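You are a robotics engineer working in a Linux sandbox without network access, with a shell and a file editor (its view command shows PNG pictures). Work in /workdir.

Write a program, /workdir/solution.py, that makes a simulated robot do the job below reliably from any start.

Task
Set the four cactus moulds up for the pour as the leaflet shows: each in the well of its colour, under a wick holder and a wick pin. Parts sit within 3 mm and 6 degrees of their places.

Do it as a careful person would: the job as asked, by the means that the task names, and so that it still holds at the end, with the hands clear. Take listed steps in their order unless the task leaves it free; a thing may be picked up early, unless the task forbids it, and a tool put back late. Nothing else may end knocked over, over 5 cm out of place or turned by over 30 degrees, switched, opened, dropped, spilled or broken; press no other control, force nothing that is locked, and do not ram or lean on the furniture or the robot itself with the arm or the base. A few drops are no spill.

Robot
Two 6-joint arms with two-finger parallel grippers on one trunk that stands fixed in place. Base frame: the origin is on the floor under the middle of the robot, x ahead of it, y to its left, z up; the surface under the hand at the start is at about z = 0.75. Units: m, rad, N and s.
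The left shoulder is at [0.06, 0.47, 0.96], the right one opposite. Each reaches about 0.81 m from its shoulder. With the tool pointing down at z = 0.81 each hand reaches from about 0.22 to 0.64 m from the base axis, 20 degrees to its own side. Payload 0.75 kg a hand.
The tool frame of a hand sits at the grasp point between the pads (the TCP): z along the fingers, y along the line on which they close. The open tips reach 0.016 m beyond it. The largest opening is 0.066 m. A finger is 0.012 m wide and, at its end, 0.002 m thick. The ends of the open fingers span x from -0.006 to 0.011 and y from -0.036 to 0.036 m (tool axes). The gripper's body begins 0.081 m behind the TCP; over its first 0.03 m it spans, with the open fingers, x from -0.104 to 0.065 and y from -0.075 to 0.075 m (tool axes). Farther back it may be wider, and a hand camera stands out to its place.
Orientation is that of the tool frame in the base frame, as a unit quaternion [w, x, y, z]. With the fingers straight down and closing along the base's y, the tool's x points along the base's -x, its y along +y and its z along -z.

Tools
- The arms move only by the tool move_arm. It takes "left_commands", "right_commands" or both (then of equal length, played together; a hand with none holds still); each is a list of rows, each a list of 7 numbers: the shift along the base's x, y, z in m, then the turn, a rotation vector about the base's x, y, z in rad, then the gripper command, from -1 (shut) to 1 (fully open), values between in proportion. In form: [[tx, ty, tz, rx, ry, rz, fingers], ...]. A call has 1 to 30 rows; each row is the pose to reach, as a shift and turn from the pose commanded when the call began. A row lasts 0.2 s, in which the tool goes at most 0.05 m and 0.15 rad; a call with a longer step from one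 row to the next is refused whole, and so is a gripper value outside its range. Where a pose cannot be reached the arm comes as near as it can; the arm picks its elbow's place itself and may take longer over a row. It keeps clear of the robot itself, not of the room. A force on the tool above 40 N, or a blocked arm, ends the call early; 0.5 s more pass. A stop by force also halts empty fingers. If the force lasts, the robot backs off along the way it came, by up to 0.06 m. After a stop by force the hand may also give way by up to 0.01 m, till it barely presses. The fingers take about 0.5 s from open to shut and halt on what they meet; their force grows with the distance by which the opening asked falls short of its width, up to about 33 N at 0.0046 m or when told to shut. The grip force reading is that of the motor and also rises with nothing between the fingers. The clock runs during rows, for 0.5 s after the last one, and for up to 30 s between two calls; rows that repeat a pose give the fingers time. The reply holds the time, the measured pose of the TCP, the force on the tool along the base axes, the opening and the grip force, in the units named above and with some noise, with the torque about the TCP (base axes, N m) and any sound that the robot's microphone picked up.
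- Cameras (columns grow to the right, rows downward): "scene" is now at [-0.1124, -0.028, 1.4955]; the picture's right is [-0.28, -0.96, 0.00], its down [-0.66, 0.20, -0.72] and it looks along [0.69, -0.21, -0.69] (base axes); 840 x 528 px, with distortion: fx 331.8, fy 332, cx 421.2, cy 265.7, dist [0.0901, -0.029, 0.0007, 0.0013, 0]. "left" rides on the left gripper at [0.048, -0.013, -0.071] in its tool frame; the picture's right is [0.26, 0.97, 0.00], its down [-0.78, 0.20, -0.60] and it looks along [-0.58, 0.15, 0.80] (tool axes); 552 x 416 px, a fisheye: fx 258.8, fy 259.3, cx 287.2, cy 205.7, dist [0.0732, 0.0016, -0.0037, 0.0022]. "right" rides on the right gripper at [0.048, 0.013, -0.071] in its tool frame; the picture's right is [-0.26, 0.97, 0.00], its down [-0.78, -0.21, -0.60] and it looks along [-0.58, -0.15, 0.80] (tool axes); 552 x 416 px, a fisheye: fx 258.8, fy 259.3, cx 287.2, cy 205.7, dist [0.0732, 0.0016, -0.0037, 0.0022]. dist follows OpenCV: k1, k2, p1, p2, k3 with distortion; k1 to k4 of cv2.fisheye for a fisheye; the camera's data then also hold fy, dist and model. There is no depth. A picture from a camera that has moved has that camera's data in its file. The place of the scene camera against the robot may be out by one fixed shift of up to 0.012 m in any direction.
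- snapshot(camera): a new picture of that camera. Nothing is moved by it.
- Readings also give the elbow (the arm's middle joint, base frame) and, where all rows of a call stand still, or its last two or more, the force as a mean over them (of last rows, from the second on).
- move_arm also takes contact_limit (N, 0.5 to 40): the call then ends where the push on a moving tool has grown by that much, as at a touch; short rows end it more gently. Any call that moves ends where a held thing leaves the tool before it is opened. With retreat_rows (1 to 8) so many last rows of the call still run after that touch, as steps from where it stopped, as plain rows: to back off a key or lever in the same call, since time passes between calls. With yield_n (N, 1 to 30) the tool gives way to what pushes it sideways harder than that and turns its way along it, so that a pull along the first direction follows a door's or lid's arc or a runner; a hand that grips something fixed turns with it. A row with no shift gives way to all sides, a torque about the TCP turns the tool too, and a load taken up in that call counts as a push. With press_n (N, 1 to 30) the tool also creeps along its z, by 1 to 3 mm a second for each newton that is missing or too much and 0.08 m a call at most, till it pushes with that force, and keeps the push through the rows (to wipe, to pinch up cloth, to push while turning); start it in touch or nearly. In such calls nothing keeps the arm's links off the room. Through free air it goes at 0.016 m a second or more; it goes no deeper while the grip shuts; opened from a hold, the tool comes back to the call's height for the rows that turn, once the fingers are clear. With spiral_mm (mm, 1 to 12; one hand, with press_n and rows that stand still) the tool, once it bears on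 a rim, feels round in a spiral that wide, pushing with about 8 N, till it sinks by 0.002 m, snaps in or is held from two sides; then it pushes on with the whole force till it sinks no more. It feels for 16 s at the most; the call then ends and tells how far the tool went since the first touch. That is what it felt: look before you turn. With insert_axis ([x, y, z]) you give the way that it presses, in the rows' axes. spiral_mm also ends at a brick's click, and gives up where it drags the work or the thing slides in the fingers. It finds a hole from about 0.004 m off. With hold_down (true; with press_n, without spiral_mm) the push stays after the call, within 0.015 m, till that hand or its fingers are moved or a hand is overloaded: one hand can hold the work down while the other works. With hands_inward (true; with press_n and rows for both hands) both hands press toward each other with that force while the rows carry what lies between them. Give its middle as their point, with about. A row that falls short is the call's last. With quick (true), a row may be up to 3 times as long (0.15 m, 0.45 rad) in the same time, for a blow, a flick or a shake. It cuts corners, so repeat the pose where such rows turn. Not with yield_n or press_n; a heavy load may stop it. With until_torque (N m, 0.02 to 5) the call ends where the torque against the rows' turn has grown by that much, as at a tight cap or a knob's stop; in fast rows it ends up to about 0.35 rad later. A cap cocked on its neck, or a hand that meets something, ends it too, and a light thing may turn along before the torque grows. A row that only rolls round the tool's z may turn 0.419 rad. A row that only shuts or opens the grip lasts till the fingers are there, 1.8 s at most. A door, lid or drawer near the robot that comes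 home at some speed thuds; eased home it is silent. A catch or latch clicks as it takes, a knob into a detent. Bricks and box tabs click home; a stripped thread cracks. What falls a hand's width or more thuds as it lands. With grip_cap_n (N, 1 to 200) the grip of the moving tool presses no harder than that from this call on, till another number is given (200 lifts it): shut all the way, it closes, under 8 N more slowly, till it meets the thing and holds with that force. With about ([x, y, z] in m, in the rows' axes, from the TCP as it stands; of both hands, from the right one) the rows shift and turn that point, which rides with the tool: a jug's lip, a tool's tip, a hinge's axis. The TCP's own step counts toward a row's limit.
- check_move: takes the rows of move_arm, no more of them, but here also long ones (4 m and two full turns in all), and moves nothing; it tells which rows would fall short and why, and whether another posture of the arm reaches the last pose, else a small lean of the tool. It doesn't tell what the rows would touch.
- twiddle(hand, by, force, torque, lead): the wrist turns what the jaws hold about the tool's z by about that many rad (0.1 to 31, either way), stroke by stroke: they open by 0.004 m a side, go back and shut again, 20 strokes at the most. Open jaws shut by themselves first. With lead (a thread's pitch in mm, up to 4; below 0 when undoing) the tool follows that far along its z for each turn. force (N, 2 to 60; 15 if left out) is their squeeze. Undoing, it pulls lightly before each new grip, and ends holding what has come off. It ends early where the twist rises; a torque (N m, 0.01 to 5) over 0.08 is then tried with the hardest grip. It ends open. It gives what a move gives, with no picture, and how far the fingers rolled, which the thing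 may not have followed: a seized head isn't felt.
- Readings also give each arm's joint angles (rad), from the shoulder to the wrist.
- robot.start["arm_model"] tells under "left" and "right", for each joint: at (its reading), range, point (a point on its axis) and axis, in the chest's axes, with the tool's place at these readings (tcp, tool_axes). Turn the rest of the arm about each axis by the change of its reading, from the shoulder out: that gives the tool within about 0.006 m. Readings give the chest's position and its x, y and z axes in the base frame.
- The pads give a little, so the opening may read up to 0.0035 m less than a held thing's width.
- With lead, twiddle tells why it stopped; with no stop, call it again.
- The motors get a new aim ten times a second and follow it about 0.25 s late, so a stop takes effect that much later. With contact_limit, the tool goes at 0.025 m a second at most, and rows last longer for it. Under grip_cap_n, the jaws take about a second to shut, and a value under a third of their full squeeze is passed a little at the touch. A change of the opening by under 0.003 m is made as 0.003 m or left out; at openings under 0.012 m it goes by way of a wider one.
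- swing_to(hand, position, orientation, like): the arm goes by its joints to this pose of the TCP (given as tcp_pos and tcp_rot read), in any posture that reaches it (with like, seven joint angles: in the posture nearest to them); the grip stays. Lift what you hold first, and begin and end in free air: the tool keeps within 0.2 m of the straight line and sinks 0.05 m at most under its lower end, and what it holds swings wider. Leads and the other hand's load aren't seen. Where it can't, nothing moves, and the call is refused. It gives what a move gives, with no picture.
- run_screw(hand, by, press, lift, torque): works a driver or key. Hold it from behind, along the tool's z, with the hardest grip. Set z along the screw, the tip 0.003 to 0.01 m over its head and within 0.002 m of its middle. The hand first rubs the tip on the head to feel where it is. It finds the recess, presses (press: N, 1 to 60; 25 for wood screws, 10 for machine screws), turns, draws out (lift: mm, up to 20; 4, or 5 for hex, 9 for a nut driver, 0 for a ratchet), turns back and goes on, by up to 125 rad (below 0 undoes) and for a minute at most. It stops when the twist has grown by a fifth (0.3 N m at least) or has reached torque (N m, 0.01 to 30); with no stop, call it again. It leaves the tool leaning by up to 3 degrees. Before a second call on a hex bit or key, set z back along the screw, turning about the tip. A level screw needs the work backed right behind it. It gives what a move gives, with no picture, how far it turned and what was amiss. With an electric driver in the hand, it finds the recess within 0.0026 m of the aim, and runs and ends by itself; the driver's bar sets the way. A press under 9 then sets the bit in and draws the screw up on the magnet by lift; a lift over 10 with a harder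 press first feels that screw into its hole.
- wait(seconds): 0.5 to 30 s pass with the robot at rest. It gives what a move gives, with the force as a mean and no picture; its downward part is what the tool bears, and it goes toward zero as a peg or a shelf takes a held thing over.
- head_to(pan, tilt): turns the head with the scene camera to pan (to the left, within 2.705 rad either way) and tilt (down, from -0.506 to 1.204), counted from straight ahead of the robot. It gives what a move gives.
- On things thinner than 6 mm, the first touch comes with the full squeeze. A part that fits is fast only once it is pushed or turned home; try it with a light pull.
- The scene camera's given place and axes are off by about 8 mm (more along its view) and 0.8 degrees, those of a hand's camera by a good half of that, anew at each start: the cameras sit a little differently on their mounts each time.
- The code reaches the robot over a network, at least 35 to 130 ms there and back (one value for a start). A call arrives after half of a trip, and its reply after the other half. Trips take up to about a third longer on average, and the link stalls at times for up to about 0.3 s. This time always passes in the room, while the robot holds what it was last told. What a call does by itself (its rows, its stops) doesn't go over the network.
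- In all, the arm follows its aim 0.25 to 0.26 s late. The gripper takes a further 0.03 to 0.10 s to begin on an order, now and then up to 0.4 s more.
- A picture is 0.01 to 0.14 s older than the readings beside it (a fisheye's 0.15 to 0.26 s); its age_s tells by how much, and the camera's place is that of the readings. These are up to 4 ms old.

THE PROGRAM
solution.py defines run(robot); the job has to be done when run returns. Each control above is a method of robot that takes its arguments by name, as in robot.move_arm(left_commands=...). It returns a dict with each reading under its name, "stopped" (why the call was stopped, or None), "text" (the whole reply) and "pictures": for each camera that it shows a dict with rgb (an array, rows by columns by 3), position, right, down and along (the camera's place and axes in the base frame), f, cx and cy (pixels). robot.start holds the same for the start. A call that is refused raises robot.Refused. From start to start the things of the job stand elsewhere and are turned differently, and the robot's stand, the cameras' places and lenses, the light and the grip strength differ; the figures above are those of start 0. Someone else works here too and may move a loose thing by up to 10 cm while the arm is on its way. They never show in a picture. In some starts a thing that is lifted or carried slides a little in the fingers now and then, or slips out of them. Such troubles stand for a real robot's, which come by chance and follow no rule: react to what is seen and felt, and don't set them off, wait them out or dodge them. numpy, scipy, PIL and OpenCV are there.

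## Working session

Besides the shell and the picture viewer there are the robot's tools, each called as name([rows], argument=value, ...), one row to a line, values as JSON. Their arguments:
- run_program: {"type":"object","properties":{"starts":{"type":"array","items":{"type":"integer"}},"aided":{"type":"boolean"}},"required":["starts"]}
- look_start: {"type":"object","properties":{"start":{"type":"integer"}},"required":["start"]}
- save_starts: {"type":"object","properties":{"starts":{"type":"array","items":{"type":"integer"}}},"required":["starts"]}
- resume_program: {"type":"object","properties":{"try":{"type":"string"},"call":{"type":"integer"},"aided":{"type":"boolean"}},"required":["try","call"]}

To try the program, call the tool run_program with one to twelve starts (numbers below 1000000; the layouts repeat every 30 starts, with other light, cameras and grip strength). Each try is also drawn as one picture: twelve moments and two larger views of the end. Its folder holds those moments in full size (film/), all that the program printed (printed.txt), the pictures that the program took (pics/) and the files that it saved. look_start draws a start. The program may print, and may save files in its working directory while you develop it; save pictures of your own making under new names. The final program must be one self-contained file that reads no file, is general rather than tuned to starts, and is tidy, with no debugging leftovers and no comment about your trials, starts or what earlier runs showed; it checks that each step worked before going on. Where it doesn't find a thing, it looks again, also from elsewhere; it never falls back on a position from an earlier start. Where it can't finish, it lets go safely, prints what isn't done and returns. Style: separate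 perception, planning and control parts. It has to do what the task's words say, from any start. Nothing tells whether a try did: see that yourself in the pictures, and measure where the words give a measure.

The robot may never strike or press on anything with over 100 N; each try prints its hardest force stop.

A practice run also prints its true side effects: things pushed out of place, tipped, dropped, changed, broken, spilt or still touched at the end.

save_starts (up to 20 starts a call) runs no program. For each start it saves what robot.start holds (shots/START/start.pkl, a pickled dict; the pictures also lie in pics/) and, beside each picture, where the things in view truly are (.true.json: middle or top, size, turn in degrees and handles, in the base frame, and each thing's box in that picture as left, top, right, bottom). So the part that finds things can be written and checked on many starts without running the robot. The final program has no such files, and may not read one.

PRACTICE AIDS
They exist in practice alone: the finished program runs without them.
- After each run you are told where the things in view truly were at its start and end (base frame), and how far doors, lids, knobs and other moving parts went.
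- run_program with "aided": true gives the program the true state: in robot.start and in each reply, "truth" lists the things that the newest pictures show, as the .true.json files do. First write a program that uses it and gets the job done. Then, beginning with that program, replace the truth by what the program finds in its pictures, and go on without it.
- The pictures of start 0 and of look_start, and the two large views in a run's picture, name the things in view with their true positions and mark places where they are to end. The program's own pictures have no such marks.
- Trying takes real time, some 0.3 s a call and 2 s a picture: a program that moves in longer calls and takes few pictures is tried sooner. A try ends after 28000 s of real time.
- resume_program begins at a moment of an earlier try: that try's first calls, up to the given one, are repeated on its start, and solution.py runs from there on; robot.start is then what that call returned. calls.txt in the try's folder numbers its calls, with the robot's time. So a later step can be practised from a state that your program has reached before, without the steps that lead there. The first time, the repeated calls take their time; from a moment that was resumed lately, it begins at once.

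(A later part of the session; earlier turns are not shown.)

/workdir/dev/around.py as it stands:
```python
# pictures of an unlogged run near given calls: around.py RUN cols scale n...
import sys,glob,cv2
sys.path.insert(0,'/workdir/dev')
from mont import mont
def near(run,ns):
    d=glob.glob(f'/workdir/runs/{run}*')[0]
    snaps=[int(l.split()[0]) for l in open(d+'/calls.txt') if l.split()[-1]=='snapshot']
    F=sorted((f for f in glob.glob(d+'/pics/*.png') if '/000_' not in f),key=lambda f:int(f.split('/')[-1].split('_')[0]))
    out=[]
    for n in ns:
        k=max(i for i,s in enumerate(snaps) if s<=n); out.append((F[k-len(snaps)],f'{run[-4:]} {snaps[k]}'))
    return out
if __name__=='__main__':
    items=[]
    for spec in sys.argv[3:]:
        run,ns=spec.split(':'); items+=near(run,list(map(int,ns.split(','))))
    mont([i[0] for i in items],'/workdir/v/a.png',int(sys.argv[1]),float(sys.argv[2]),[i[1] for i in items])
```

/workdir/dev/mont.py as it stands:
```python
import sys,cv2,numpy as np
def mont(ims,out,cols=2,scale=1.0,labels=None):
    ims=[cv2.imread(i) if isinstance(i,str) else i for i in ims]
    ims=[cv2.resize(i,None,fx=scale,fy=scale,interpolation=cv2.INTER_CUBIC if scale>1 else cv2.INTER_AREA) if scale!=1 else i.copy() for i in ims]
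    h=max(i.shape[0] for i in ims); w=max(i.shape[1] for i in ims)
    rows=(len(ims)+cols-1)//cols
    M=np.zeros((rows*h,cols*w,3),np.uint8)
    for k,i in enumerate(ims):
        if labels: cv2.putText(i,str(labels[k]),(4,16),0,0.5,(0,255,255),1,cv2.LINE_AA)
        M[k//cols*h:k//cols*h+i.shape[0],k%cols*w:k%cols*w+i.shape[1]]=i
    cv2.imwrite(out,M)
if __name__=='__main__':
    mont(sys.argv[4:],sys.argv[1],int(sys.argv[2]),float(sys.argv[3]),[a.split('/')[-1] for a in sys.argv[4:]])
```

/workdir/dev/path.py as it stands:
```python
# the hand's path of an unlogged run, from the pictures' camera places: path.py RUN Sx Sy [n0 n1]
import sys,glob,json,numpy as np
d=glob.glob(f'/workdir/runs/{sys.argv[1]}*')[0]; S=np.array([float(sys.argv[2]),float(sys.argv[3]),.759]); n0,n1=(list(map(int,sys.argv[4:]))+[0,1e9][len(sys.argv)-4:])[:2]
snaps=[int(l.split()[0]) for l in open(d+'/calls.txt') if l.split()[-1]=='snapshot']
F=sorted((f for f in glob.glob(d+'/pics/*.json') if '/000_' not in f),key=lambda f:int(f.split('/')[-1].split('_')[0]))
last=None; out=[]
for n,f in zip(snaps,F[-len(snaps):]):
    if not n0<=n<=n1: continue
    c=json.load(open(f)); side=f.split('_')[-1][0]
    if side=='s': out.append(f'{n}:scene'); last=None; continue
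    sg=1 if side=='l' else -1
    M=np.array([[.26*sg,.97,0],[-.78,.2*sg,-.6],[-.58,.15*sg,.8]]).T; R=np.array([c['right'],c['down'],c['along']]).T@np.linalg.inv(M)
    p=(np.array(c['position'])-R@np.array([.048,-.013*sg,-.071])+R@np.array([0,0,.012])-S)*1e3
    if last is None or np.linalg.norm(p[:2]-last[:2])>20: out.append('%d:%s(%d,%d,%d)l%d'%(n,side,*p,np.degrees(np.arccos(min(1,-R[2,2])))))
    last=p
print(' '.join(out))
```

run_program(starts=[2015,2017,2018,2021,2032,2034,2035,2036,2039,2046,2050,2057])

```text
start 2015: the program ran to its end; ended at 750 s after 456 calls; force stops 0; side effects: none; picture: runs/040_start2015/film.png
truly, at the start (base frame, m): pink cactus mould middle [0.415, 0.185, 0.779], turned -90.0 degrees; three-hole wick holder middle [0.415, -0.33, 0.773], turned -90.0 degrees; wick pin middle [0.285, -0.29, 0.792], turned -90.0 degrees; blue cactus mould middle [0.315, 0.185, 0.779], turned -90.0 degrees; three-hole wick holder middle [0.415, -0.37, 0.773], turned -90.0 degrees; wick pin middle [0.285, -0.34, 0.792], turned -90.0 degrees; yellow cactus mould middle [0.415, 0.097, 0.779], turned -90.0 degrees; three-hole wick holder middle [0.415, -0.41, 0.773], turned -90.0 degrees; wick pin middle [0.285, -0.39, 0.792], turned -90.0 degrees; purple cactus mould middle [0.315, 0.097, 0.779], turned -90.0 degrees; three-hole wick holder middle [0.415, -0.45, 0.773], turned -90.0 degrees; wick pin middle [0.285, -0.44, 0.792], turned -90.0 degrees; mould stand middle [0.415, -0.12, 0.789], turned -90.0 degrees; cactus mould board middle [0.355, -0.12, 0.778], turned -90.0 degrees; seven-cup succulent mould middle [0.561, -0.163, 0.836], turned -80.0 degrees; kitchen scale tare button middle [0.539, -0.03, 0.769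], slid to -0.0 (shut 0.0, open 0.002)
truly, at the end (base frame, m): pink cactus mould middle [0.415, 0.0, 0.787], turned -90.0 degrees; three-hole wick holder middle [0.415, 0.0, 0.81], turned -90.0 degrees; wick pin middle [0.415, 0.0, 0.799], turned -89.0 degrees; blue cactus mould middle [0.415, -0.081, 0.787], turned -90.0 degrees; three-hole wick holder middle [0.415, -0.08, 0.81], turned -90.0 degrees; wick pin middle [0.414, -0.081, 0.799], turned -94.0 degrees; yellow cactus mould middle [0.415, -0.16, 0.787], turned -90.0 degrees; three-hole wick holder middle [0.415, -0.161, 0.81], turned -90.0 degrees; wick pin middle [0.414, -0.161, 0.799], turned -106.0 degrees; purple cactus mould middle [0.415, -0.24, 0.787], turned -90.0 degrees; three-hole wick holder middle [0.415, -0.241, 0.81], turned -90.0 degrees; wick pin middle [0.415, -0.24, 0.799], turned -91.0 degrees; small flower mould middle [0.535, -0.633, 0.756], turned -65.0 degrees; flat daisy mould middle [0.573, -0.561, 0.755], turned -77.0 degrees; cactus mould middle [0.538, -0.688, 0.769], turned -90.0 degrees; ink pad middle [0.6, 0.445, 0.758], turned -90.0 degrees
truly, parts that move: kitchen scale tare button slides from 0 (shut) to 2 (open) mm: -0 at the start, -0 to -0 on the way, -0 at the end; tool case lid turns from 0 (shut) to 100 (open) degrees: -0 at the start, -0 to -0 on the way, -0 at the end
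advance: a part isn't where it was

start 2017: the program ran to its end; ended at 732 s after 468 calls; force stops 0; side effects: none; picture: runs/040_start2017/film.png
truly, at the start (base frame, m): pink cactus mould middle [0.415, 0.235, 0.779], turned -90.0 degrees; three-hole wick holder middle [0.415, -0.28, 0.773], turned -90.0 degrees; wick pin middle [0.285, -0.24, 0.792], turned -90.0 degrees; blue cactus mould middle [0.315, 0.235, 0.779], turned -90.0 degrees; three-hole wick holder middle [0.415, -0.32, 0.773], turned -90.0 degrees; wick pin middle [0.285, -0.29, 0.792], turned -90.0 degrees; yellow cactus mould middle [0.415, 0.147, 0.779], turned -90.0 degrees; three-hole wick holder middle [0.415, -0.36, 0.773], turned -90.0 degrees; wick pin middle [0.285, -0.34, 0.792], turned -90.0 degrees; purple cactus mould middle [0.315, 0.147, 0.779], turned -90.0 degrees; three-hole wick holder middle [0.415, -0.4, 0.773], turned -90.0 degrees; wick pin middle [0.285, -0.39, 0.792], turned -90.0 degrees; mould stand middle [0.415, -0.07, 0.789], turned -90.0 degrees; cactus mould board middle [0.355, -0.07, 0.778], turned -90.0 degrees; seven-cup succulent mould middle [0.561, -0.113, 0.836], turned -80.0 degrees; brown mailer box middle [0.552, 0.35, 0.763], turned -88.0 degrees
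truly, at the end (base frame, m): pink cactus mould middle [0.416, 0.05, 0.787], turned -90.0 degrees; three-hole wick holder middle [0.415, 0.049, 0.81], turned -90.0 degrees; wick pin middle [0.416, 0.05, 0.799], turned -92.0 degrees; blue cactus mould middle [0.415, -0.03, 0.787], turned -90.0 degrees; three-hole wick holder middle [0.415, -0.031, 0.81], turned -90.0 degrees; wick pin middle [0.415, -0.031, 0.799], turned -88.0 degrees; yellow cactus mould middle [0.415, -0.11, 0.787], turned -90.0 degrees; three-hole wick holder middle [0.415, -0.111, 0.81], turned -90.0 degrees; wick pin middle [0.415, -0.111, 0.799], turned -85.0 degrees; purple cactus mould middle [0.415, -0.191, 0.787], turned -90.0 degrees; three-hole wick holder middle [0.414, -0.19, 0.81], turned -90.0 degrees; wick pin middle [0.414, -0.19, 0.799], turned -93.0 degrees; small flower mould middle [0.535, -0.583, 0.756], turned -65.0 degrees; cactus mould middle [0.538, -0.638, 0.769], turned -90.0 degrees; flat daisy mould middle [0.573, -0.511, 0.755], turned -77.0 degrees; ink pad middle [0.6, 0.495, 0.758], turned -90.0 degrees
truly, parts that move: kitchen scale tare button slides from 0 (shut) to 2 (open) mm: -0 at the start, -0 to -0 on the way, -0 at the end; tool case lid turns from 0 (shut) to 100 (open) degrees: -0 at the start, -0 to -0 on the way, -0 at the end
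advance: a part isn't where it was
advance: the hand doesn't come to the part

start 2018: the program ran to its end; ended at 853 s after 521 calls; force stops 0; side effects: none; picture: runs/040_start2018/film.png
truly, at the start (base frame, m): pink cactus mould middle [0.465, 0.235, 0.779], turned -90.0 degrees; three-hole wick holder middle [0.465, -0.28, 0.773], turned -90.0 degrees; wick pin middle [0.335, -0.24, 0.792], turned -90.0 degrees; blue cactus mould middle [0.365, 0.235, 0.779], turned -90.0 degrees; three-hole wick holder middle [0.465, -0.32, 0.773], turned -90.0 degrees; wick pin middle [0.335, -0.29, 0.792], turned -90.0 degrees; yellow cactus mould middle [0.465, 0.147, 0.779], turned -90.0 degrees; three-hole wick holder middle [0.465, -0.36, 0.773], turned -90.0 degrees; wick pin middle [0.335, -0.34, 0.792], turned -90.0 degrees; purple cactus mould middle [0.365, 0.147, 0.779], turned -90.0 degrees; three-hole wick holder middle [0.465, -0.4, 0.773], turned -90.0 degrees; wick pin middle [0.335, -0.39, 0.792], turned -90.0 degrees; cactus mould board middle [0.405, -0.07, 0.778], turned -90.0 degrees; mould stand middle [0.465, -0.07, 0.789], turned -90.0 degrees; seven-cup succulent mould middle [0.611, -0.113, 0.836], turned -80.0 degrees; kitchen scale tare button middle [0.589, 0.02, 0.769], slid to -0.0 (shut 0.0, open 0.002)
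truly, at the end (base frame, m): pink cactus mould middle [0.466, 0.05, 0.787], turned -90.0 degrees; three-hole wick holder middle [0.464, 0.05, 0.81], turned 90.0 degrees; wick pin middle [0.465, 0.05, 0.799], turned -89.0 degrees; blue cactus mould middle [0.465, -0.03, 0.787], turned -90.0 degrees; three-hole wick holder middle [0.465, -0.03, 0.81], turned -90.0 degrees; wick pin middle [0.465, -0.03, 0.799], turned -87.0 degrees; yellow cactus mould middle [0.465, -0.111, 0.787], turned -90.0 degrees; three-hole wick holder middle [0.465, -0.11, 0.81], turned -90.0 degrees; wick pin middle [0.465, -0.11, 0.799], turned -91.0 degrees; purple cactus mould middle [0.464, -0.19, 0.787], turned -90.0 degrees; three-hole wick holder middle [0.465, -0.191, 0.81], turned -90.0 degrees; wick pin middle [0.464, -0.191, 0.799], turned -91.0 degrees; small flower mould middle [0.584, -0.583, 0.756], turned -65.0 degrees; cactus mould middle [0.587, -0.638, 0.769], turned -90.0 degrees; flat daisy mould middle [0.623, -0.511, 0.755], turned -77.0 degrees; ink pad middle [0.65, 0.495, 0.758], turned -90.0 degrees
truly, parts that move: kitchen scale tare button slides from 0 (shut) to 2 (open) mm: -0 at the start, -0 to -0 on the way, -0 at the end; tool case lid turns from 0 (shut) to 100 (open) degrees: -0 at the start, -0 to -0 on the way, -0 at the end
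advance: a part isn't where it was
advance: a part isn't where it was

start 2021: the program ran to its end; ended at 726 s after 437 calls; force stops 0; side effects: none; picture: runs/040_start2021/film.png
truly, at the start (base frame, m): pink cactus mould middle [0.415, 0.185, 0.779], turned -90.0 degrees; three-hole wick holder middle [0.415, -0.33, 0.773], turned -90.0 degrees; wick pin middle [0.285, -0.29, 0.792], turned -90.0 degrees; blue cactus mould middle [0.315, 0.185, 0.779], turned -90.0 degrees; three-hole wick holder middle [0.415, -0.37, 0.773], turned -90.0 degrees; wick pin middle [0.285, -0.34, 0.792], turned -90.0 degrees; yellow cactus mould middle [0.415, 0.097, 0.779], turned -90.0 degrees; three-hole wick holder middle [0.415, -0.41, 0.773], turned -90.0 degrees; wick pin middle [0.285, -0.39, 0.792], turned -90.0 degrees; purple cactus mould middle [0.315, 0.097, 0.779], turned -90.0 degrees; three-hole wick holder middle [0.415, -0.45, 0.773], turned -90.0 degrees; wick pin middle [0.285, -0.44, 0.792], turned -90.0 degrees; mould stand middle [0.415, -0.12, 0.789], turned -90.0 degrees; cactus mould board middle [0.355, -0.12, 0.778], turned -90.0 degrees; seven-cup succulent mould middle [0.561, -0.163, 0.836], turned -80.0 degrees; kitchen scale tare button middle [0.539, -0.03, 0.769], slid to -0.0 (shut 0.0, open 0.002)
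truly, at the end (base frame, m): pink cactus mould middle [0.415, -0.001, 0.787], turned -90.0 degrees; three-hole wick holder middle [0.415, -0.001, 0.81], turned -90.0 degrees; wick pin middle [0.415, -0.001, 0.799], turned -89.0 degrees; blue cactus mould middle [0.415, -0.08, 0.787], turned -90.0 degrees; three-hole wick holder middle [0.414, -0.08, 0.81], turned -90.0 degrees; wick pin middle [0.415, -0.08, 0.799], turned -89.0 degrees; yellow cactus mould middle [0.416, -0.161, 0.787], turned -90.0 degrees; three-hole wick holder middle [0.415, -0.16, 0.81], turned -90.0 degrees; wick pin middle [0.415, -0.16, 0.799], turned -89.0 degrees; purple cactus mould middle [0.416, -0.24, 0.787], turned -90.0 degrees; three-hole wick holder middle [0.415, -0.241, 0.81], turned -90.0 degrees; wick pin middle [0.415, -0.241, 0.799], turned -90.0 degrees; small flower mould middle [0.535, -0.633, 0.756], turned -65.0 degrees; flat daisy mould middle [0.573, -0.561, 0.755], turned -77.0 degrees; cactus mould middle [0.538, -0.688, 0.769], turned -90.0 degrees; ink pad middle [0.6, 0.445, 0.758], turned -90.0 degrees
truly, parts that move: kitchen scale tare button slides from 0 (shut) to 2 (open) mm: -0 at the start, -0 to -0 on the way, -0 at the end; tool case lid turns from 0 (shut) to 100 (open) degrees: -0 at the start, -0 to -0 on the way, -0 at the end

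start 2032: the program ran to its end; ended at 812 s after 485 calls; force stops 0; side effects: none; picture: runs/040_start2032/film.png
truly, at the start (base frame, m): pink cactus mould middle [0.465, 0.285, 0.779], turned -90.0 degrees; three-hole wick holder middle [0.465, -0.23, 0.773], turned -90.0 degrees; wick pin middle [0.335, -0.19, 0.792], turned -90.0 degrees; blue cactus mould middle [0.365, 0.285, 0.779], turned -90.0 degrees; three-hole wick holder middle [0.465, -0.27, 0.773], turned -90.0 degrees; wick pin middle [0.335, -0.24, 0.792], turned -90.0 degrees; yellow cactus mould middle [0.465, 0.197, 0.779], turned -90.0 degrees; three-hole wick holder middle [0.465, -0.31, 0.773], turned -90.0 degrees; wick pin middle [0.335, -0.29, 0.792], turned -90.0 degrees; purple cactus mould middle [0.365, 0.197, 0.779], turned -90.0 degrees; three-hole wick holder middle [0.465, -0.35, 0.773], turned -90.0 degrees; wick pin middle [0.335, -0.34, 0.792], turned -90.0 degrees; cactus mould board middle [0.405, -0.02, 0.778], turned -90.0 degrees; mould stand middle [0.465, -0.02, 0.789], turned -90.0 degrees; seven-cup succulent mould middle [0.611, -0.063, 0.836], turned -80.0 degrees; kitchen scale tare button middle [0.589, 0.07, 0.769], slid to -0.0 (shut 0.0, open 0.002)
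truly, at the end (base frame, m): pink cactus mould middle [0.465, 0.1, 0.787], turned -90.0 degrees; three-hole wick holder middle [0.465, 0.1, 0.81], turned -90.0 degrees; wick pin middle [0.464, 0.1, 0.799], turned 55.0 degrees; blue cactus mould middle [0.465, 0.02, 0.787], turned -90.0 degrees; three-hole wick holder middle [0.465, 0.02, 0.81], turned -90.0 degrees; wick pin middle [0.465, 0.019, 0.799], turned -88.0 degrees; yellow cactus mould middle [0.465, -0.061, 0.787], turned -90.0 degrees; three-hole wick holder middle [0.465, -0.06, 0.81], turned -90.0 degrees; wick pin middle [0.464, -0.061, 0.799], turned -90.0 degrees; purple cactus mould middle [0.465, -0.14, 0.787], turned -90.0 degrees; three-hole wick holder middle [0.464, -0.14, 0.81], turned -90.0 degrees; wick pin middle [0.464, -0.14, 0.799], turned -92.0 degrees; cactus mould middle [0.587, -0.588, 0.769], turned -90.0 degrees; small flower mould middle [0.584, -0.533, 0.756], turned -65.0 degrees; brown mailer box middle [0.602, 0.4, 0.763], turned -88.0 degrees; flat daisy mould middle [0.623, -0.461, 0.755], turned -77.0 degrees
truly, parts that move: kitchen scale tare button slides from 0 (shut) to 2 (open) mm: -0 at the start, -0 to -0 on the way, -0 at the end; heat dial turns from 0 (shut) to 252 (open) degrees: 0 at the start, 0 to 0 on the way, 0 at the end; tool case lid turns from 0 (shut) to 100 (open) degrees: -0 at the start, -0 to -0 on the way, -0 at the end

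start 2034: the program ran to its end; ended at 903 s after 561 calls; force stops 0; side effects: none; picture: runs/040_start2034/film.png
truly, at the start (base frame, m): pink cactus mould middle [0.465, 0.235, 0.779], turned -90.0 degrees; three-hole wick holder middle [0.465, -0.28, 0.773], turned -90.0 degrees; wick pin middle [0.335, -0.24, 0.792], turned -90.0 degrees; blue cactus mould middle [0.365, 0.235, 0.779], turned -90.0 degrees; three-hole wick holder middle [0.465, -0.32, 0.773], turned -90.0 degrees; wick pin middle [0.335, -0.29, 0.792], turned -90.0 degrees; yellow cactus mould middle [0.465, 0.147, 0.779], turned -90.0 degrees; three-hole wick holder middle [0.465, -0.36, 0.773], turned -90.0 degrees; wick pin middle [0.335, -0.34, 0.792], turned -90.0 degrees; purple cactus mould middle [0.365, 0.147, 0.779], turned -90.0 degrees; three-hole wick holder middle [0.465, -0.4, 0.773], turned -90.0 degrees; wick pin middle [0.335, -0.39, 0.792], turned -90.0 degrees; cactus mould board middle [0.405, -0.07, 0.778], turned -90.0 degrees; mould stand middle [0.465, -0.07, 0.789], turned -90.0 degrees; seven-cup succulent mould middle [0.611, -0.113, 0.836], turned -80.0 degrees; brown mailer box middle [0.602, 0.35, 0.763], turned -88.0 degrees
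truly, at the end (base frame, m): pink cactus mould middle [0.465, 0.05, 0.787], turned -90.0 degrees; three-hole wick holder middle [0.465, 0.05, 0.81], turned 90.0 degrees; wick pin middle [0.465, 0.05, 0.799], turned -90.0 degrees; blue cactus mould middle [0.466, -0.03, 0.787], turned -90.0 degrees; three-hole wick holder middle [0.465, -0.03, 0.81], turned -90.0 degrees; wick pin middle [0.465, -0.03, 0.799], turned -86.0 degrees; yellow cactus mould middle [0.465, -0.109, 0.787], turned -90.0 degrees; three-hole wick holder middle [0.465, -0.11, 0.81], turned -90.0 degrees; wick pin middle [0.464, -0.11, 0.799], turned -92.0 degrees; purple cactus mould middle [0.465, -0.191, 0.787], turned -90.0 degrees; three-hole wick holder middle [0.465, -0.191, 0.81], turned -90.0 degrees; wick pin middle [0.464, -0.191, 0.799], turned -90.0 degrees; small flower mould middle [0.584, -0.583, 0.756], turned -65.0 degrees; cactus mould middle [0.587, -0.638, 0.769], turned -90.0 degrees; flat daisy mould middle [0.623, -0.511, 0.755], turned -77.0 degrees; ink pad middle [0.65, 0.495, 0.758], turned -90.0 degrees
truly, parts that move: kitchen scale tare button slides from 0 (shut) to 2 (open) mm: -0 at the start, -0 to -0 on the way, -0 at the end; tool case lid turns from 0 (shut) to 100 (open) degrees: -0 at the start, -0 to -0 on the way, -0 at the end
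advance: the part has come to sit too badly in the fingers

start 2035: the program ran to its end; ended at 636 s after 410 calls; force stops 0; side effects: none; picture: runs/040_start2035/film.png
truly, at the start (base frame, m): pink cactus mould middle [0.515, 0.085, 0.779], turned -90.0 degrees; three-hole wick holder middle [0.515, -0.43, 0.773], turned -90.0 degrees; wick pin middle [0.385, -0.39, 0.792], turned -90.0 degrees; blue cactus mould middle [0.415, 0.085, 0.779], turned -90.0 degrees; three-hole wick holder middle [0.515, -0.47, 0.773], turned -90.0 degrees; wick pin middle [0.385, -0.44, 0.792], turned -90.0 degrees; yellow cactus mould middle [0.515, -0.003, 0.779], turned -90.0 degrees; three-hole wick holder middle [0.515, -0.51, 0.773], turned -90.0 degrees; wick pin middle [0.385, -0.49, 0.792], turned -90.0 degrees; purple cactus mould middle [0.415, -0.003, 0.779], turned -90.0 degrees; three-hole wick holder middle [0.515, -0.55, 0.773], turned -90.0 degrees; wick pin middle [0.385, -0.54, 0.792], turned -90.0 degrees; cactus mould board middle [0.455, -0.22, 0.778], turned -90.0 degrees; mould stand middle [0.515, -0.22, 0.789], turned -90.0 degrees; round candle glass middle [0.66, 0.06, 0.773], turned -90.0 degrees; brown mailer box middle [0.652, 0.2, 0.763], turned -88.0 degrees
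truly, at the end (base frame, m): pink cactus mould middle [0.515, -0.1, 0.787], turned -90.0 degrees; three-hole wick holder middle [0.514, -0.1, 0.81], turned -90.0 degrees; wick pin middle [0.514, -0.1, 0.799], turned -90.0 degrees; blue cactus mould middle [0.514, -0.18, 0.787], turned -90.0 degrees; three-hole wick holder middle [0.514, -0.18, 0.81], turned -90.0 degrees; wick pin middle [0.514, -0.18, 0.799], turned -96.0 degrees; yellow cactus mould middle [0.515, -0.26, 0.787], turned -90.0 degrees; three-hole wick holder middle [0.515, -0.261, 0.81], turned -90.0 degrees; wick pin middle [0.515, -0.261, 0.799], turned -87.0 degrees; purple cactus mould middle [0.515, -0.34, 0.787], turned -90.0 degrees; three-hole wick holder middle [0.514, -0.341, 0.81], turned -90.0 degrees; wick pin middle [0.515, -0.34, 0.799], turned -88.0 degrees; cactus mould board middle [0.455, -0.22, 0.778], turned -90.0 degrees; mould stand middle [0.515, -0.22, 0.789], turned -90.0 degrees
truly, parts that move: kitchen scale tare button slides from 0 (shut) to 2 (open) mm: -0 at the start, -0 to -0 on the way, -0 at the end; tool case lid turns from 0 (shut) to 100 (open) degrees: -0 at the start, -0 to -0 on the way, -0 at the end

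start 2036: the program ran to its end; ended at 679 s after 412 calls; force stops 0; side effects: none; picture: runs/040_start2036/film.png
truly, at the start (base frame, m): pink cactus mould middle [0.415, 0.285, 0.779], turned -90.0 degrees; three-hole wick holder middle [0.415, -0.23, 0.773], turned -90.0 degrees; wick pin middle [0.285, -0.19, 0.792], turned -90.0 degrees; blue cactus mould middle [0.315, 0.285, 0.779], turned -90.0 degrees; three-hole wick holder middle [0.415, -0.27, 0.773], turned -90.0 degrees; wick pin middle [0.285, -0.24, 0.792], turned -90.0 degrees; yellow cactus mould middle [0.415, 0.197, 0.779], turned -90.0 degrees; three-hole wick holder middle [0.415, -0.31, 0.773], turned -90.0 degrees; wick pin middle [0.285, -0.29, 0.792], turned -90.0 degrees; purple cactus mould middle [0.315, 0.197, 0.779], turned -90.0 degrees; three-hole wick holder middle [0.415, -0.35, 0.773], turned -90.0 degrees; wick pin middle [0.285, -0.34, 0.792], turned -90.0 degrees; cactus mould middle [0.537, -0.588, 0.769], turned -90.0 degrees; small flower mould middle [0.534, -0.533, 0.756], turned -65.0 degrees; heat dial middle [0.578, -0.634, 0.778], turned to 0.0 degrees (shut 0.0, open 252.0); steel cup hook middle [0.55, -0.667, 0.752], turned -90.0 degrees
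truly, at the end (base frame, m): pink cactus mould middle [0.415, 0.099, 0.787], turned -90.0 degrees; three-hole wick holder middle [0.415, 0.101, 0.81], turned -90.0 degrees; wick pin middle [0.415, 0.1, 0.799], turned -88.0 degrees; blue cactus mould middle [0.415, 0.02, 0.787], turned -90.0 degrees; three-hole wick holder middle [0.414, 0.02, 0.81], turned -90.0 degrees; wick pin middle [0.415, 0.019, 0.799], turned -87.0 degrees; yellow cactus mould middle [0.414, -0.06, 0.787], turned -90.0 degrees; three-hole wick holder middle [0.414, -0.06, 0.81], turned -90.0 degrees; wick pin middle [0.414, -0.06, 0.799], turned -88.0 degrees; purple cactus mould middle [0.415, -0.14, 0.787], turned -90.0 degrees; three-hole wick holder middle [0.415, -0.14, 0.81], turned -90.0 degrees; wick pin middle [0.415, -0.141, 0.799], turned -91.0 degrees; cactus mould middle [0.537, -0.588, 0.769], turned -90.0 degrees; small flower mould middle [0.534, -0.533, 0.756], turned -65.0 degrees; brown mailer box middle [0.552, 0.4, 0.763], turned -88.0 degrees; flat daisy mould middle [0.573, -0.461, 0.755], turned -77.0 degrees
truly, parts that move: heat dial turns from 0 (shut) to 252 (open) degrees: 0 at the start, 0 to 0 on the way, 0 at the end; kitchen scale tare button slides from 0 (shut) to 2 (open) mm: -0 at the start, -0 to -0 on the way, -0 at the end; tool case lid turns from 0 (shut) to 100 (open) degrees: -0 at the start, -0 to -0 on the way, -0 at the end

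start 2039: the program ran to its end; ended at 661 s after 401 calls; force stops 0; side effects: none; picture: runs/040_start2039/film.png
truly, at the start (base frame, m): pink cactus mould middle [0.415, 0.135, 0.779], turned -90.0 degrees; three-hole wick holder middle [0.415, -0.38, 0.773], turned -90.0 degrees; wick pin middle [0.285, -0.34, 0.792], turned -90.0 degrees; blue cactus mould middle [0.315, 0.135, 0.779], turned -90.0 degrees; three-hole wick holder middle [0.415, -0.42, 0.773], turned -90.0 degrees; wick pin middle [0.285, -0.39, 0.792], turned -90.0 degrees; yellow cactus mould middle [0.415, 0.047, 0.779], turned -90.0 degrees; three-hole wick holder middle [0.415, -0.46, 0.773], turned -90.0 degrees; wick pin middle [0.285, -0.44, 0.792], turned -90.0 degrees; purple cactus mould middle [0.315, 0.047, 0.779], turned -90.0 degrees; three-hole wick holder middle [0.415, -0.5, 0.773], turned -90.0 degrees; wick pin middle [0.285, -0.49, 0.792], turned -90.0 degrees; mould stand middle [0.415, -0.17, 0.789], turned -90.0 degrees; cactus mould board middle [0.355, -0.17, 0.778], turned -90.0 degrees; kitchen scale tare button middle [0.539, -0.08, 0.769], slid to -0.0 (shut 0.0, open 0.002); seven-cup succulent mould middle [0.561, -0.213, 0.836], turned -80.0 degrees
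truly, at the end (base frame, m): pink cactus mould middle [0.415, -0.049, 0.787], turned -90.0 degrees; three-hole wick holder middle [0.415, -0.05, 0.81], turned -90.0 degrees; wick pin middle [0.415, -0.05, 0.799], turned -89.0 degrees; blue cactus mould middle [0.415, -0.129, 0.787], turned -90.0 degrees; three-hole wick holder middle [0.415, -0.13, 0.81], turned -90.0 degrees; wick pin middle [0.415, -0.13, 0.799], turned -86.0 degrees; yellow cactus mould middle [0.415, -0.21, 0.787], turned -90.0 degrees; three-hole wick holder middle [0.414, -0.21, 0.81], turned -90.0 degrees; wick pin middle [0.414, -0.211, 0.799], turned -89.0 degrees; purple cactus mould middle [0.415, -0.291, 0.787], turned -90.0 degrees; three-hole wick holder middle [0.415, -0.289, 0.81], turned -90.0 degrees; wick pin middle [0.415, -0.29, 0.799], turned -86.0 degrees; small flower mould middle [0.535, -0.683, 0.756], turned -65.0 degrees; flat daisy mould middle [0.573, -0.611, 0.755], turned -77.0 degrees; ink pad middle [0.6, 0.395, 0.758], turned -90.0 degrees; cactus mould middle [0.538, -0.738, 0.769], turned -90.0 degrees
truly, parts that move: kitchen scale tare button slides from 0 (shut) to 2 (open) mm: -0 at the start, -0 to -0 on the way, -0 at the end; tool case lid turns from 0 (shut) to 100 (open) degrees: -0 at the start, -0 to -0 on the way, -0 at the end
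advance: a part isn't where it was

start 2046: the program ran to its end; ended at 1002 s after 612 calls; force stops 0; side effects: none; picture: runs/040_start2046/film.png
truly, at the start (base frame, m): pink cactus mould middle [0.515, 0.185, 0.779], turned -90.0 degrees; three-hole wick holder middle [0.515, -0.33, 0.773], turned -90.0 degrees; wick pin middle [0.385, -0.29, 0.792], turned -90.0 degrees; blue cactus mould middle [0.415, 0.185, 0.779], turned -90.0 degrees; three-hole wick holder middle [0.515, -0.37, 0.773], turned -90.0 degrees; wick pin middle [0.385, -0.34, 0.792], turned -90.0 degrees; yellow cactus mould middle [0.515, 0.097, 0.779], turned -90.0 degrees; three-hole wick holder middle [0.515, -0.41, 0.773], turned -90.0 degrees; wick pin middle [0.385, -0.39, 0.792], turned -90.0 degrees; purple cactus mould middle [0.415, 0.097, 0.779], turned -90.0 degrees; three-hole wick holder middle [0.515, -0.45, 0.773], turned -90.0 degrees; wick pin middle [0.385, -0.44, 0.792], turned -90.0 degrees; cactus mould board middle [0.455, -0.12, 0.778], turned -90.0 degrees; mould stand middle [0.515, -0.12, 0.789], turned -90.0 degrees; kitchen scale tare button middle [0.639, -0.03, 0.769], slid to -0.0 (shut 0.0, open 0.002); seven-cup succulent mould middle [0.661, -0.163, 0.836], turned -80.0 degrees
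truly, at the end (base frame, m): pink cactus mould middle [0.513, 0.001, 0.787], turned -91.0 degrees; three-hole wick holder middle [0.512, 0.001, 0.81], turned -91.0 degrees; wick pin middle [0.513, 0.001, 0.799], turned -92.0 degrees; blue cactus mould middle [0.511, -0.079, 0.787], turned -91.0 degrees; three-hole wick holder middle [0.512, -0.079, 0.81], turned -91.0 degrees; wick pin middle [0.511, -0.079, 0.799], turned -91.0 degrees; yellow cactus mould middle [0.511, -0.159, 0.787], turned -91.0 degrees; three-hole wick holder middle [0.511, -0.16, 0.81], turned -91.0 degrees; wick pin middle [0.511, -0.16, 0.799], turned -99.0 degrees; purple cactus mould middle [0.509, -0.239, 0.787], turned -91.0 degrees; three-hole wick holder middle [0.509, -0.24, 0.81], turned -91.0 degrees; wick pin middle [0.509, -0.24, 0.799], turned -63.0 degrees; small flower mould middle [0.635, -0.633, 0.756], turned -65.0 degrees
truly, parts that move: kitchen scale tare button slides from 0 (shut) to 2 (open) mm: -0 at the start, -0 to -0 on the way, -0 at the end; tool case lid turns from 0 (shut) to 100 (open) degrees: -0 at the start, -0 to -0 on the way, -0 at the end
advance: the right arm stopped: stopped in row 11 (right hand): the held thing left the tool; the commanded pose is now the measured one
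advance: a part isn't where it was
advance: a part isn't where it was

start 2050: the program ran to its end; ended at 717 s after 440 calls; force stops 0; side effects: none; picture: runs/040_start2050/film.png
truly, at the start (base frame, m): pink cactus mould middle [0.465, 0.185, 0.779], turned -90.0 degrees; three-hole wick holder middle [0.465, -0.33, 0.773], turned -90.0 degrees; wick pin middle [0.335, -0.29, 0.792], turned -90.0 degrees; blue cactus mould middle [0.365, 0.185, 0.779], turned -90.0 degrees; three-hole wick holder middle [0.465, -0.37, 0.773], turned -90.0 degrees; wick pin middle [0.335, -0.34, 0.792], turned -90.0 degrees; yellow cactus mould middle [0.465, 0.097, 0.779], turned -90.0 degrees; three-hole wick holder middle [0.465, -0.41, 0.773], turned -90.0 degrees; wick pin middle [0.335, -0.39, 0.792], turned -90.0 degrees; purple cactus mould middle [0.365, 0.097, 0.779], turned -90.0 degrees; three-hole wick holder middle [0.465, -0.45, 0.773], turned -90.0 degrees; wick pin middle [0.335, -0.44, 0.792], turned -90.0 degrees; cactus mould board middle [0.405, -0.12, 0.778], turned -90.0 degrees; mould stand middle [0.465, -0.12, 0.789], turned -90.0 degrees; seven-cup succulent mould middle [0.611, -0.163, 0.836], turned -80.0 degrees; kitchen scale tare button middle [0.589, -0.03, 0.769], slid to -0.0 (shut 0.0, open 0.002)
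truly, at the end (base frame, m): pink cactus mould middle [0.464, 0.0, 0.787], turned -90.0 degrees; three-hole wick holder middle [0.464, -0.001, 0.81], turned -90.0 degrees; wick pin middle [0.464, 0.0, 0.799], turned -88.0 degrees; blue cactus mould middle [0.464, -0.08, 0.787], turned -90.0 degrees; three-hole wick holder middle [0.464, -0.081, 0.81], turned -90.0 degrees; wick pin middle [0.464, -0.081, 0.799], turned -90.0 degrees; yellow cactus mould middle [0.465, -0.16, 0.787], turned -90.0 degrees; three-hole wick holder middle [0.465, -0.16, 0.81], turned -90.0 degrees; wick pin middle [0.465, -0.16, 0.799], turned -89.0 degrees; purple cactus mould middle [0.464, -0.24, 0.787], turned -90.0 degrees; three-hole wick holder middle [0.464, -0.241, 0.81], turned -90.0 degrees; wick pin middle [0.465, -0.241, 0.799], turned -88.0 degrees; small flower mould middle [0.584, -0.633, 0.756], turned -65.0 degrees; cactus mould middle [0.587, -0.688, 0.769], turned -90.0 degrees; flat daisy mould middle [0.623, -0.561, 0.755], turned -77.0 degrees; ink pad middle [0.65, 0.445, 0.758], turned -90.0 degrees
truly, parts that move: kitchen scale tare button slides from 0 (shut) to 2 (open) mm: -0 at the start, -0 to -0 on the way, -0 at the end; tool case lid turns from 0 (shut) to 100 (open) degrees: -0 at the start, -0 to -0 on the way, -0 at the end

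start 2057: the program ran to its end; ended at 722 s after 453 calls; force stops 0; side effects: none; picture: runs/040_start2057/film.png
truly, at the start (base frame, m): pink cactus mould middle [0.465, 0.085, 0.779], turned -90.0 degrees; three-hole wick holder middle [0.465, -0.43, 0.773], turned -90.0 degrees; wick pin middle [0.335, -0.39, 0.792], turned -90.0 degrees; blue cactus mould middle [0.365, 0.085, 0.779], turned -90.0 degrees; three-hole wick holder middle [0.465, -0.47, 0.773], turned -90.0 degrees; wick pin middle [0.335, -0.44, 0.792], turned -90.0 degrees; yellow cactus mould middle [0.465, -0.003, 0.779], turned -90.0 degrees; three-hole wick holder middle [0.465, -0.51, 0.773], turned -90.0 degrees; wick pin middle [0.335, -0.49, 0.792], turned -90.0 degrees; purple cactus mould middle [0.365, -0.003, 0.779], turned -90.0 degrees; three-hole wick holder middle [0.465, -0.55, 0.773], turned -90.0 degrees; wick pin middle [0.335, -0.54, 0.792], turned -90.0 degrees; cactus mould board middle [0.405, -0.22, 0.778], turned -90.0 degrees; mould stand middle [0.465, -0.22, 0.789], turned -90.0 degrees; seven-cup succulent mould middle [0.611, -0.263, 0.836], turned -80.0 degrees; kitchen scale tare button middle [0.589, -0.13, 0.769], slid to -0.0 (shut 0.0, open 0.002)
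truly, at the end (base frame, m): pink cactus mould middle [0.465, -0.101, 0.787], turned -90.0 degrees; three-hole wick holder middle [0.465, -0.1, 0.81], turned -90.0 degrees; wick pin middle [0.465, -0.101, 0.799], turned -87.0 degrees; blue cactus mould middle [0.465, -0.18, 0.787], turned -90.0 degrees; three-hole wick holder middle [0.464, -0.18, 0.81], turned -90.0 degrees; wick pin middle [0.464, -0.18, 0.799], turned -91.0 degrees; yellow cactus mould middle [0.466, -0.26, 0.787], turned -90.0 degrees; three-hole wick holder middle [0.465, -0.26, 0.81], turned -90.0 degrees; wick pin middle [0.465, -0.26, 0.799], turned -95.0 degrees; purple cactus mould middle [0.465, -0.34, 0.787], turned -90.0 degrees; three-hole wick holder middle [0.464, -0.34, 0.81], turned -90.0 degrees; wick pin middle [0.464, -0.34, 0.799], turned -92.0 degrees; cactus mould board middle [0.405, -0.22, 0.778], turned -90.0 degrees; mould stand middle [0.465, -0.22, 0.789], turned -90.0 degrees; pink heart mould middle [0.634, -0.441, 0.756], turned -87.0 degrees; seven-cup succulent mould middle [0.611, -0.263, 0.836], turned -80.0 degrees
truly, parts that move: kitchen scale tare button slides from 0 (shut) to 2 (open) mm: -0 at the start, -0 to -0 on the way, -0 at the end; tool case lid turns from 0 (shut) to 100 (open) degrees: -0 at the start, -0 to -0 on the way, -0 at the end
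advance: a part isn't where it was
```

```bash
cd /workdir; grep -n " wait" runs/040_start2046/calls.txt; python3 dev/path.py 040_start2046 .515 -.12 300 620; echo; python3 dev/path.py 040_start2017 .415 -.07; echo;  python3 dev/path.py 040_start2034 .465 -.07
```

```text
495:495 798.6 s wait
300:r(2,-250,30)l7 309:r(4,37,83)l7 323:r(2,-289,62)l7 334:r(3,-42,86)l6 354:r(3,-331,59)l7 368:r(3,-121,82)l7 382:r(-125,-170,100)l27 392:r(3,120,131)l27 440:r(-128,-217,99)l16 450:r(1,39,129)l16 464:r(-128,-269,98)l8 474:r(2,-39,129)l7 488:r(-127,-318,98)l8 503:r(-157,-329,181)l7 510:r(-116,-324,127)l9 524:r(0,-120,128)l7 530:r(-129,-318,119)l7 546:r(-18,-146,157)l7 550:r(0,-133,102)l7 556:r(-17,-121,100)l7 561:r(-129,-316,98)l8 568:r(-163,-329,180)l7 571:r(-142,-333,126)l7 575:r(-119,-322,127)l9 587:r(-2,-120,128)l8 604:r(2,-52,122)l7 607:r(-2,24,122)l15 610:r(-4,96,122)l23

4:scene 6:r(-74,-182,148)l7 10:l(-63,187,148)l8 13:l(-98,212,67)l8 20:l(-103,237,136)l8 24:l(-132,133,81)l8 29:l(-147,146,81)l9 47:r(0,-120,65)l7 64:l(2,211,68)l8 76:l(-106,70,45)l8 125:r(2,-38,64)l7 142:l(-96,298,69)l16 154:l(2,36,70)l16 170:l(2,300,69)l7 182:l(1,116,68)l8 225:r(2,-204,64)l27 236:r(1,122,91)l29 259:r(4,-251,57)l8 270:r(3,39,83)l10 293:r(2,-288,55)l7 308:r(5,-39,83)l9 322:r(1,-331,57)l1 332:r(1,-120,79)l2 348:r(-131,-167,98)l20 358:r(1,121,124)l21 378:r(-126,-217,97)l6 388:r(1,39,127)l7 404:r(-129,-269,96)l6 415:r(1,-39,123)l6 431:r(-128,-320,96)l5 442:r(0,-120,125)l7 459:r(9,-44,119)l7 462:r(5,31,119)l14 465:r(1,104,118)l23

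4:scene 6:r(-82,-164,147)l7 10:l(-74,203,149)l8 13:l(-98,215,69)l8 23:l(-108,73,45)l7 49:r(0,-119,66)l9 74:l(4,213,71)l8 86:l(-108,73,46)l7 113:r(0,-35,65)l9 130:l(-97,303,70)l8 140:l(-105,102,45)l7 166:r(-1,43,67)l16 184:l(4,301,72)l9 200:l(1,116,71)l8 225:r(4,-206,58)l9 238:r(-109,48,23)l9 263:l(-2,119,87)l13 297:r(1,-249,62)l9 308:r(-1,44,85)l9 322:r(2,-289,56)l9 333:r(1,-37,84)l8 347:r(1,-330,60)l10 357:r(2,-116,82)l9 391:r(-128,-169,101)l27 401:r(2,123,133)l28 435:r(-128,-214,99)l9 445:r(1,46,129)l9 458:r(-130,-216,119)l3 488:r(-1,44,129)l10 502:r(-128,-266,99)l9 512:r(1,-35,128)l10 526:r(-130,-318,96)l1 535:r(0,-115,126)l2 552:r(13,-39,123)l9 555:r(8,34,126)l17 558:r(0,108,125)l25
```

```bash
cd /workdir; sed -n 486,600p runs/040_start2046/calls.txt | awk '{printf "%s:%s ",$1,substr($4,1,4)}'; python3 dev/around.py 4 0.7 040_start2046:494,499,503,510,516,518,520,524,527,530,534,538,541,546,550,556
```

```text
486:move 487:move 488:snap 489:move 490:snap 491:move 492:snap 493:move 494:move 495:wait 496:move 497:swin 498:move 499:snap 500:move 501:move 502:move 503:snap 504:move 505:move 506:snap 507:move 508:move 509:move 510:snap 511:move 512:move 513:move 514:snap 515:move 516:snap 517:move 518:snap 519:move 520:move 521:snap 522:move 523:move 524:snap 525:move 526:swin 527:snap 528:move 529:move 530:snap 531:move 532:snap 533:move 534:snap 535:move 536:snap 537:move 538:snap 539:move 540:move 541:snap 542:move 543:move 544:move 545:move 546:snap 547:move 548:move 549:move 550:snap 551:move 552:move 553:move 554:move 555:move 556:snap 557:move 558:move 559:move 560:move 561:snap 562:move 563:swin 564:move 565:snap 566:move 567:move 568:snap 569:move 570:move 571:snap 572:move 573:move 574:move 575:snap 576:move 577:move 578:snap 579:move 580:snap 581:move 582:snap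 583:move 584:move 585:snap 586:move 587:snap 588:move 589:snap 590:move 591:snap 592:move 593:snap 594:move 595:snap 596:move 597:move 598:snap 599:move 600:move 
```

View /workdir/v/a.png

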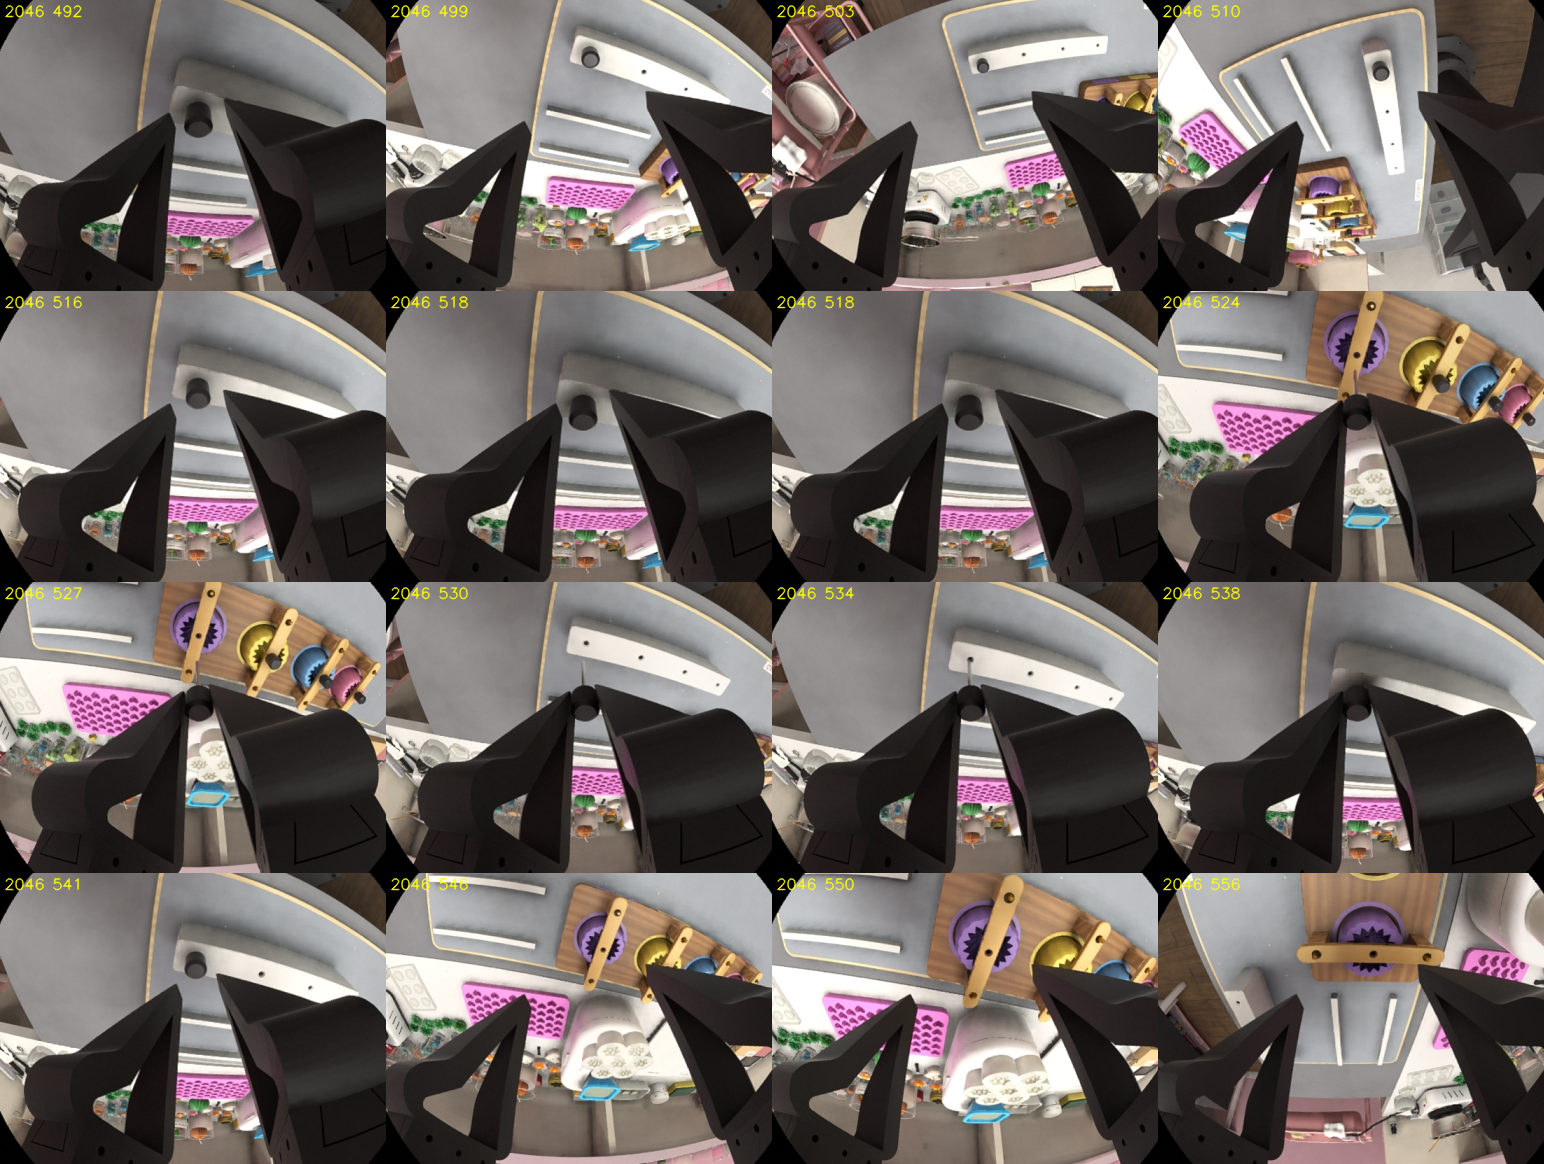

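```bash
cd /workdir; sed 's/if last is None or np.linalg.norm(p\[:2\]-last\[:2\])>20: out.append(.*/out.append("%d:(%.1f,%.1f,%.1f)"%(n,*p))/' dev/path.py > dev/path2.py; python3 dev/path2.py 040_start2046 .515 -.12 378 600; sed -n 488,497p runs/040_start2046/calls.txt; python3 dev/around.py 3 0.9 040_start2046:488,490,492,514,516,518
```

```text
379:(4.5,-121.5,81.5) 382:(-125.2,-170.3,100.7) 384:(-126.8,-171.0,74.4) 386:(-126.7,-170.3,56.8) 389:(-128.3,-170.3,110.5) 392:(3.5,120.4,131.6) 394:(1.4,118.5,113.3) 396:(1.4,118.7,110.2) 398:(2.1,118.8,125.6) 400:(2.4,120.8,120.8) 402:(2.1,120.8,111.8) 404:(2.6,120.7,121.6) 406:(1.8,119.2,117.2) 408:(1.8,117.9,108.2) 410:(2.7,117.8,124.7) 412:(4.0,119.1,122.3) 414:(1.7,118.0,108.5) 416:(2.0,118.9,104.3) 418:(2.7,120.2,68.6) 420:(2.1,120.1,124.9) 422:(3.4,119.9,121.6) 424:(1.5,119.7,113.8) 426:(1.3,118.8,121.3) 428:(2.0,119.7,119.6) 430:(2.2,119.4,111.5) 432:(1.2,119.6,100.4) 434:(2.0,119.5,65.5) 437:(0.7,119.3,89.0) 440:(-128.3,-218.0,99.9) 442:(-126.8,-219.5,73.4) 444:(-127.6,-219.7,54.9) 447:(-128.8,-218.9,109.8) 450:(1.1,39.2,129.9) 452:(2.6,40.2,115.3) 454:(1.3,39.9,107.8) 456:(1.5,40.5,100.7) 458:(1.9,40.2,61.7) 461:(2.4,41.9,94.4) 464:(-128.2,-269.5,98.0) 466:(-127.2,-270.4,71.1) 468:(-126.5,-269.8,54.7) 471:(-128.3,-268.0,108.6) 474:(2.2,-39.6,129.4) 476:(1.6,-40.7,113.8) 478:(2.1,-40.4,108.4) 480:(1.7,-40.8,98.9) 482:(3.4,-40.3,62.9) 485:(3.0,-41.5,91.1) 488:(-127.8,-319.0,98.2) 490:(-126.6,-318.8,70.8) 492:(-127.5,-319.0,54.5) 499:(-124.8,-319.1,121.1) 503:(-157.2,-329.4,181.6) 506:(-140.3,-332.9,125.9) 510:(-116.7,-324.1,127.9) 514:(-129.0,-317.8,98.3) 516:(-135.6,-317.2,71.1) 518:(-136.5,-316.9,53.8) 521:(-136.4,-316.0,108.8) 524:(0.1,-120.7,128.1) 527:(1.3,-120.7,155.9) 530:(-129.5,-318.6,119.4) 532:(-135.9,-317.7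,105.2) 534:(-135.9,-318.0,99.6) 536:(-136.0,-317.6,90.6) 538:(-136.0,-317.9,55.2) 541:(-136.5,-316.3,85.1) 546:(-18.3,-146.2,157.9) 550:(0.8,-133.3,102.9) 556:(-17.7,-121.7,100.6) 561:(-129.9,-316.9,98.4) 565:(-129.9,-317.1,129.9) 568:(-163.9,-329.2,180.7) 571:(-142.4,-333.4,126.8) 575:(-119.6,-322.5,127.7) 578:(-132.8,-314.7,100.6) 580:(-135.0,-317.8,71.2) 582:(-135.2,-316.5,53.6) 585:(-135.0,-316.2,109.3) 587:(-2.1,-120.6,128.3) 589:(-1.3,-118.3,114.3) 591:(-2.9,-119.3,108.1) 593:(-2.7,-119.5,98.5) 595:(-2.7,-119.6,62.6) 598:(-3.1,-119.8,92.6)
488 786.6 s snapshot
489 788.4 s move_arm
490 788.5 s snapshot
491 791.1 s move_arm
492 791.1 s snapshot
493 793.7 s move_arm
494 796.5 s move_arm
495 798.6 s wait
496 802.3 s move_arm
497 803.1 s swing_to
```

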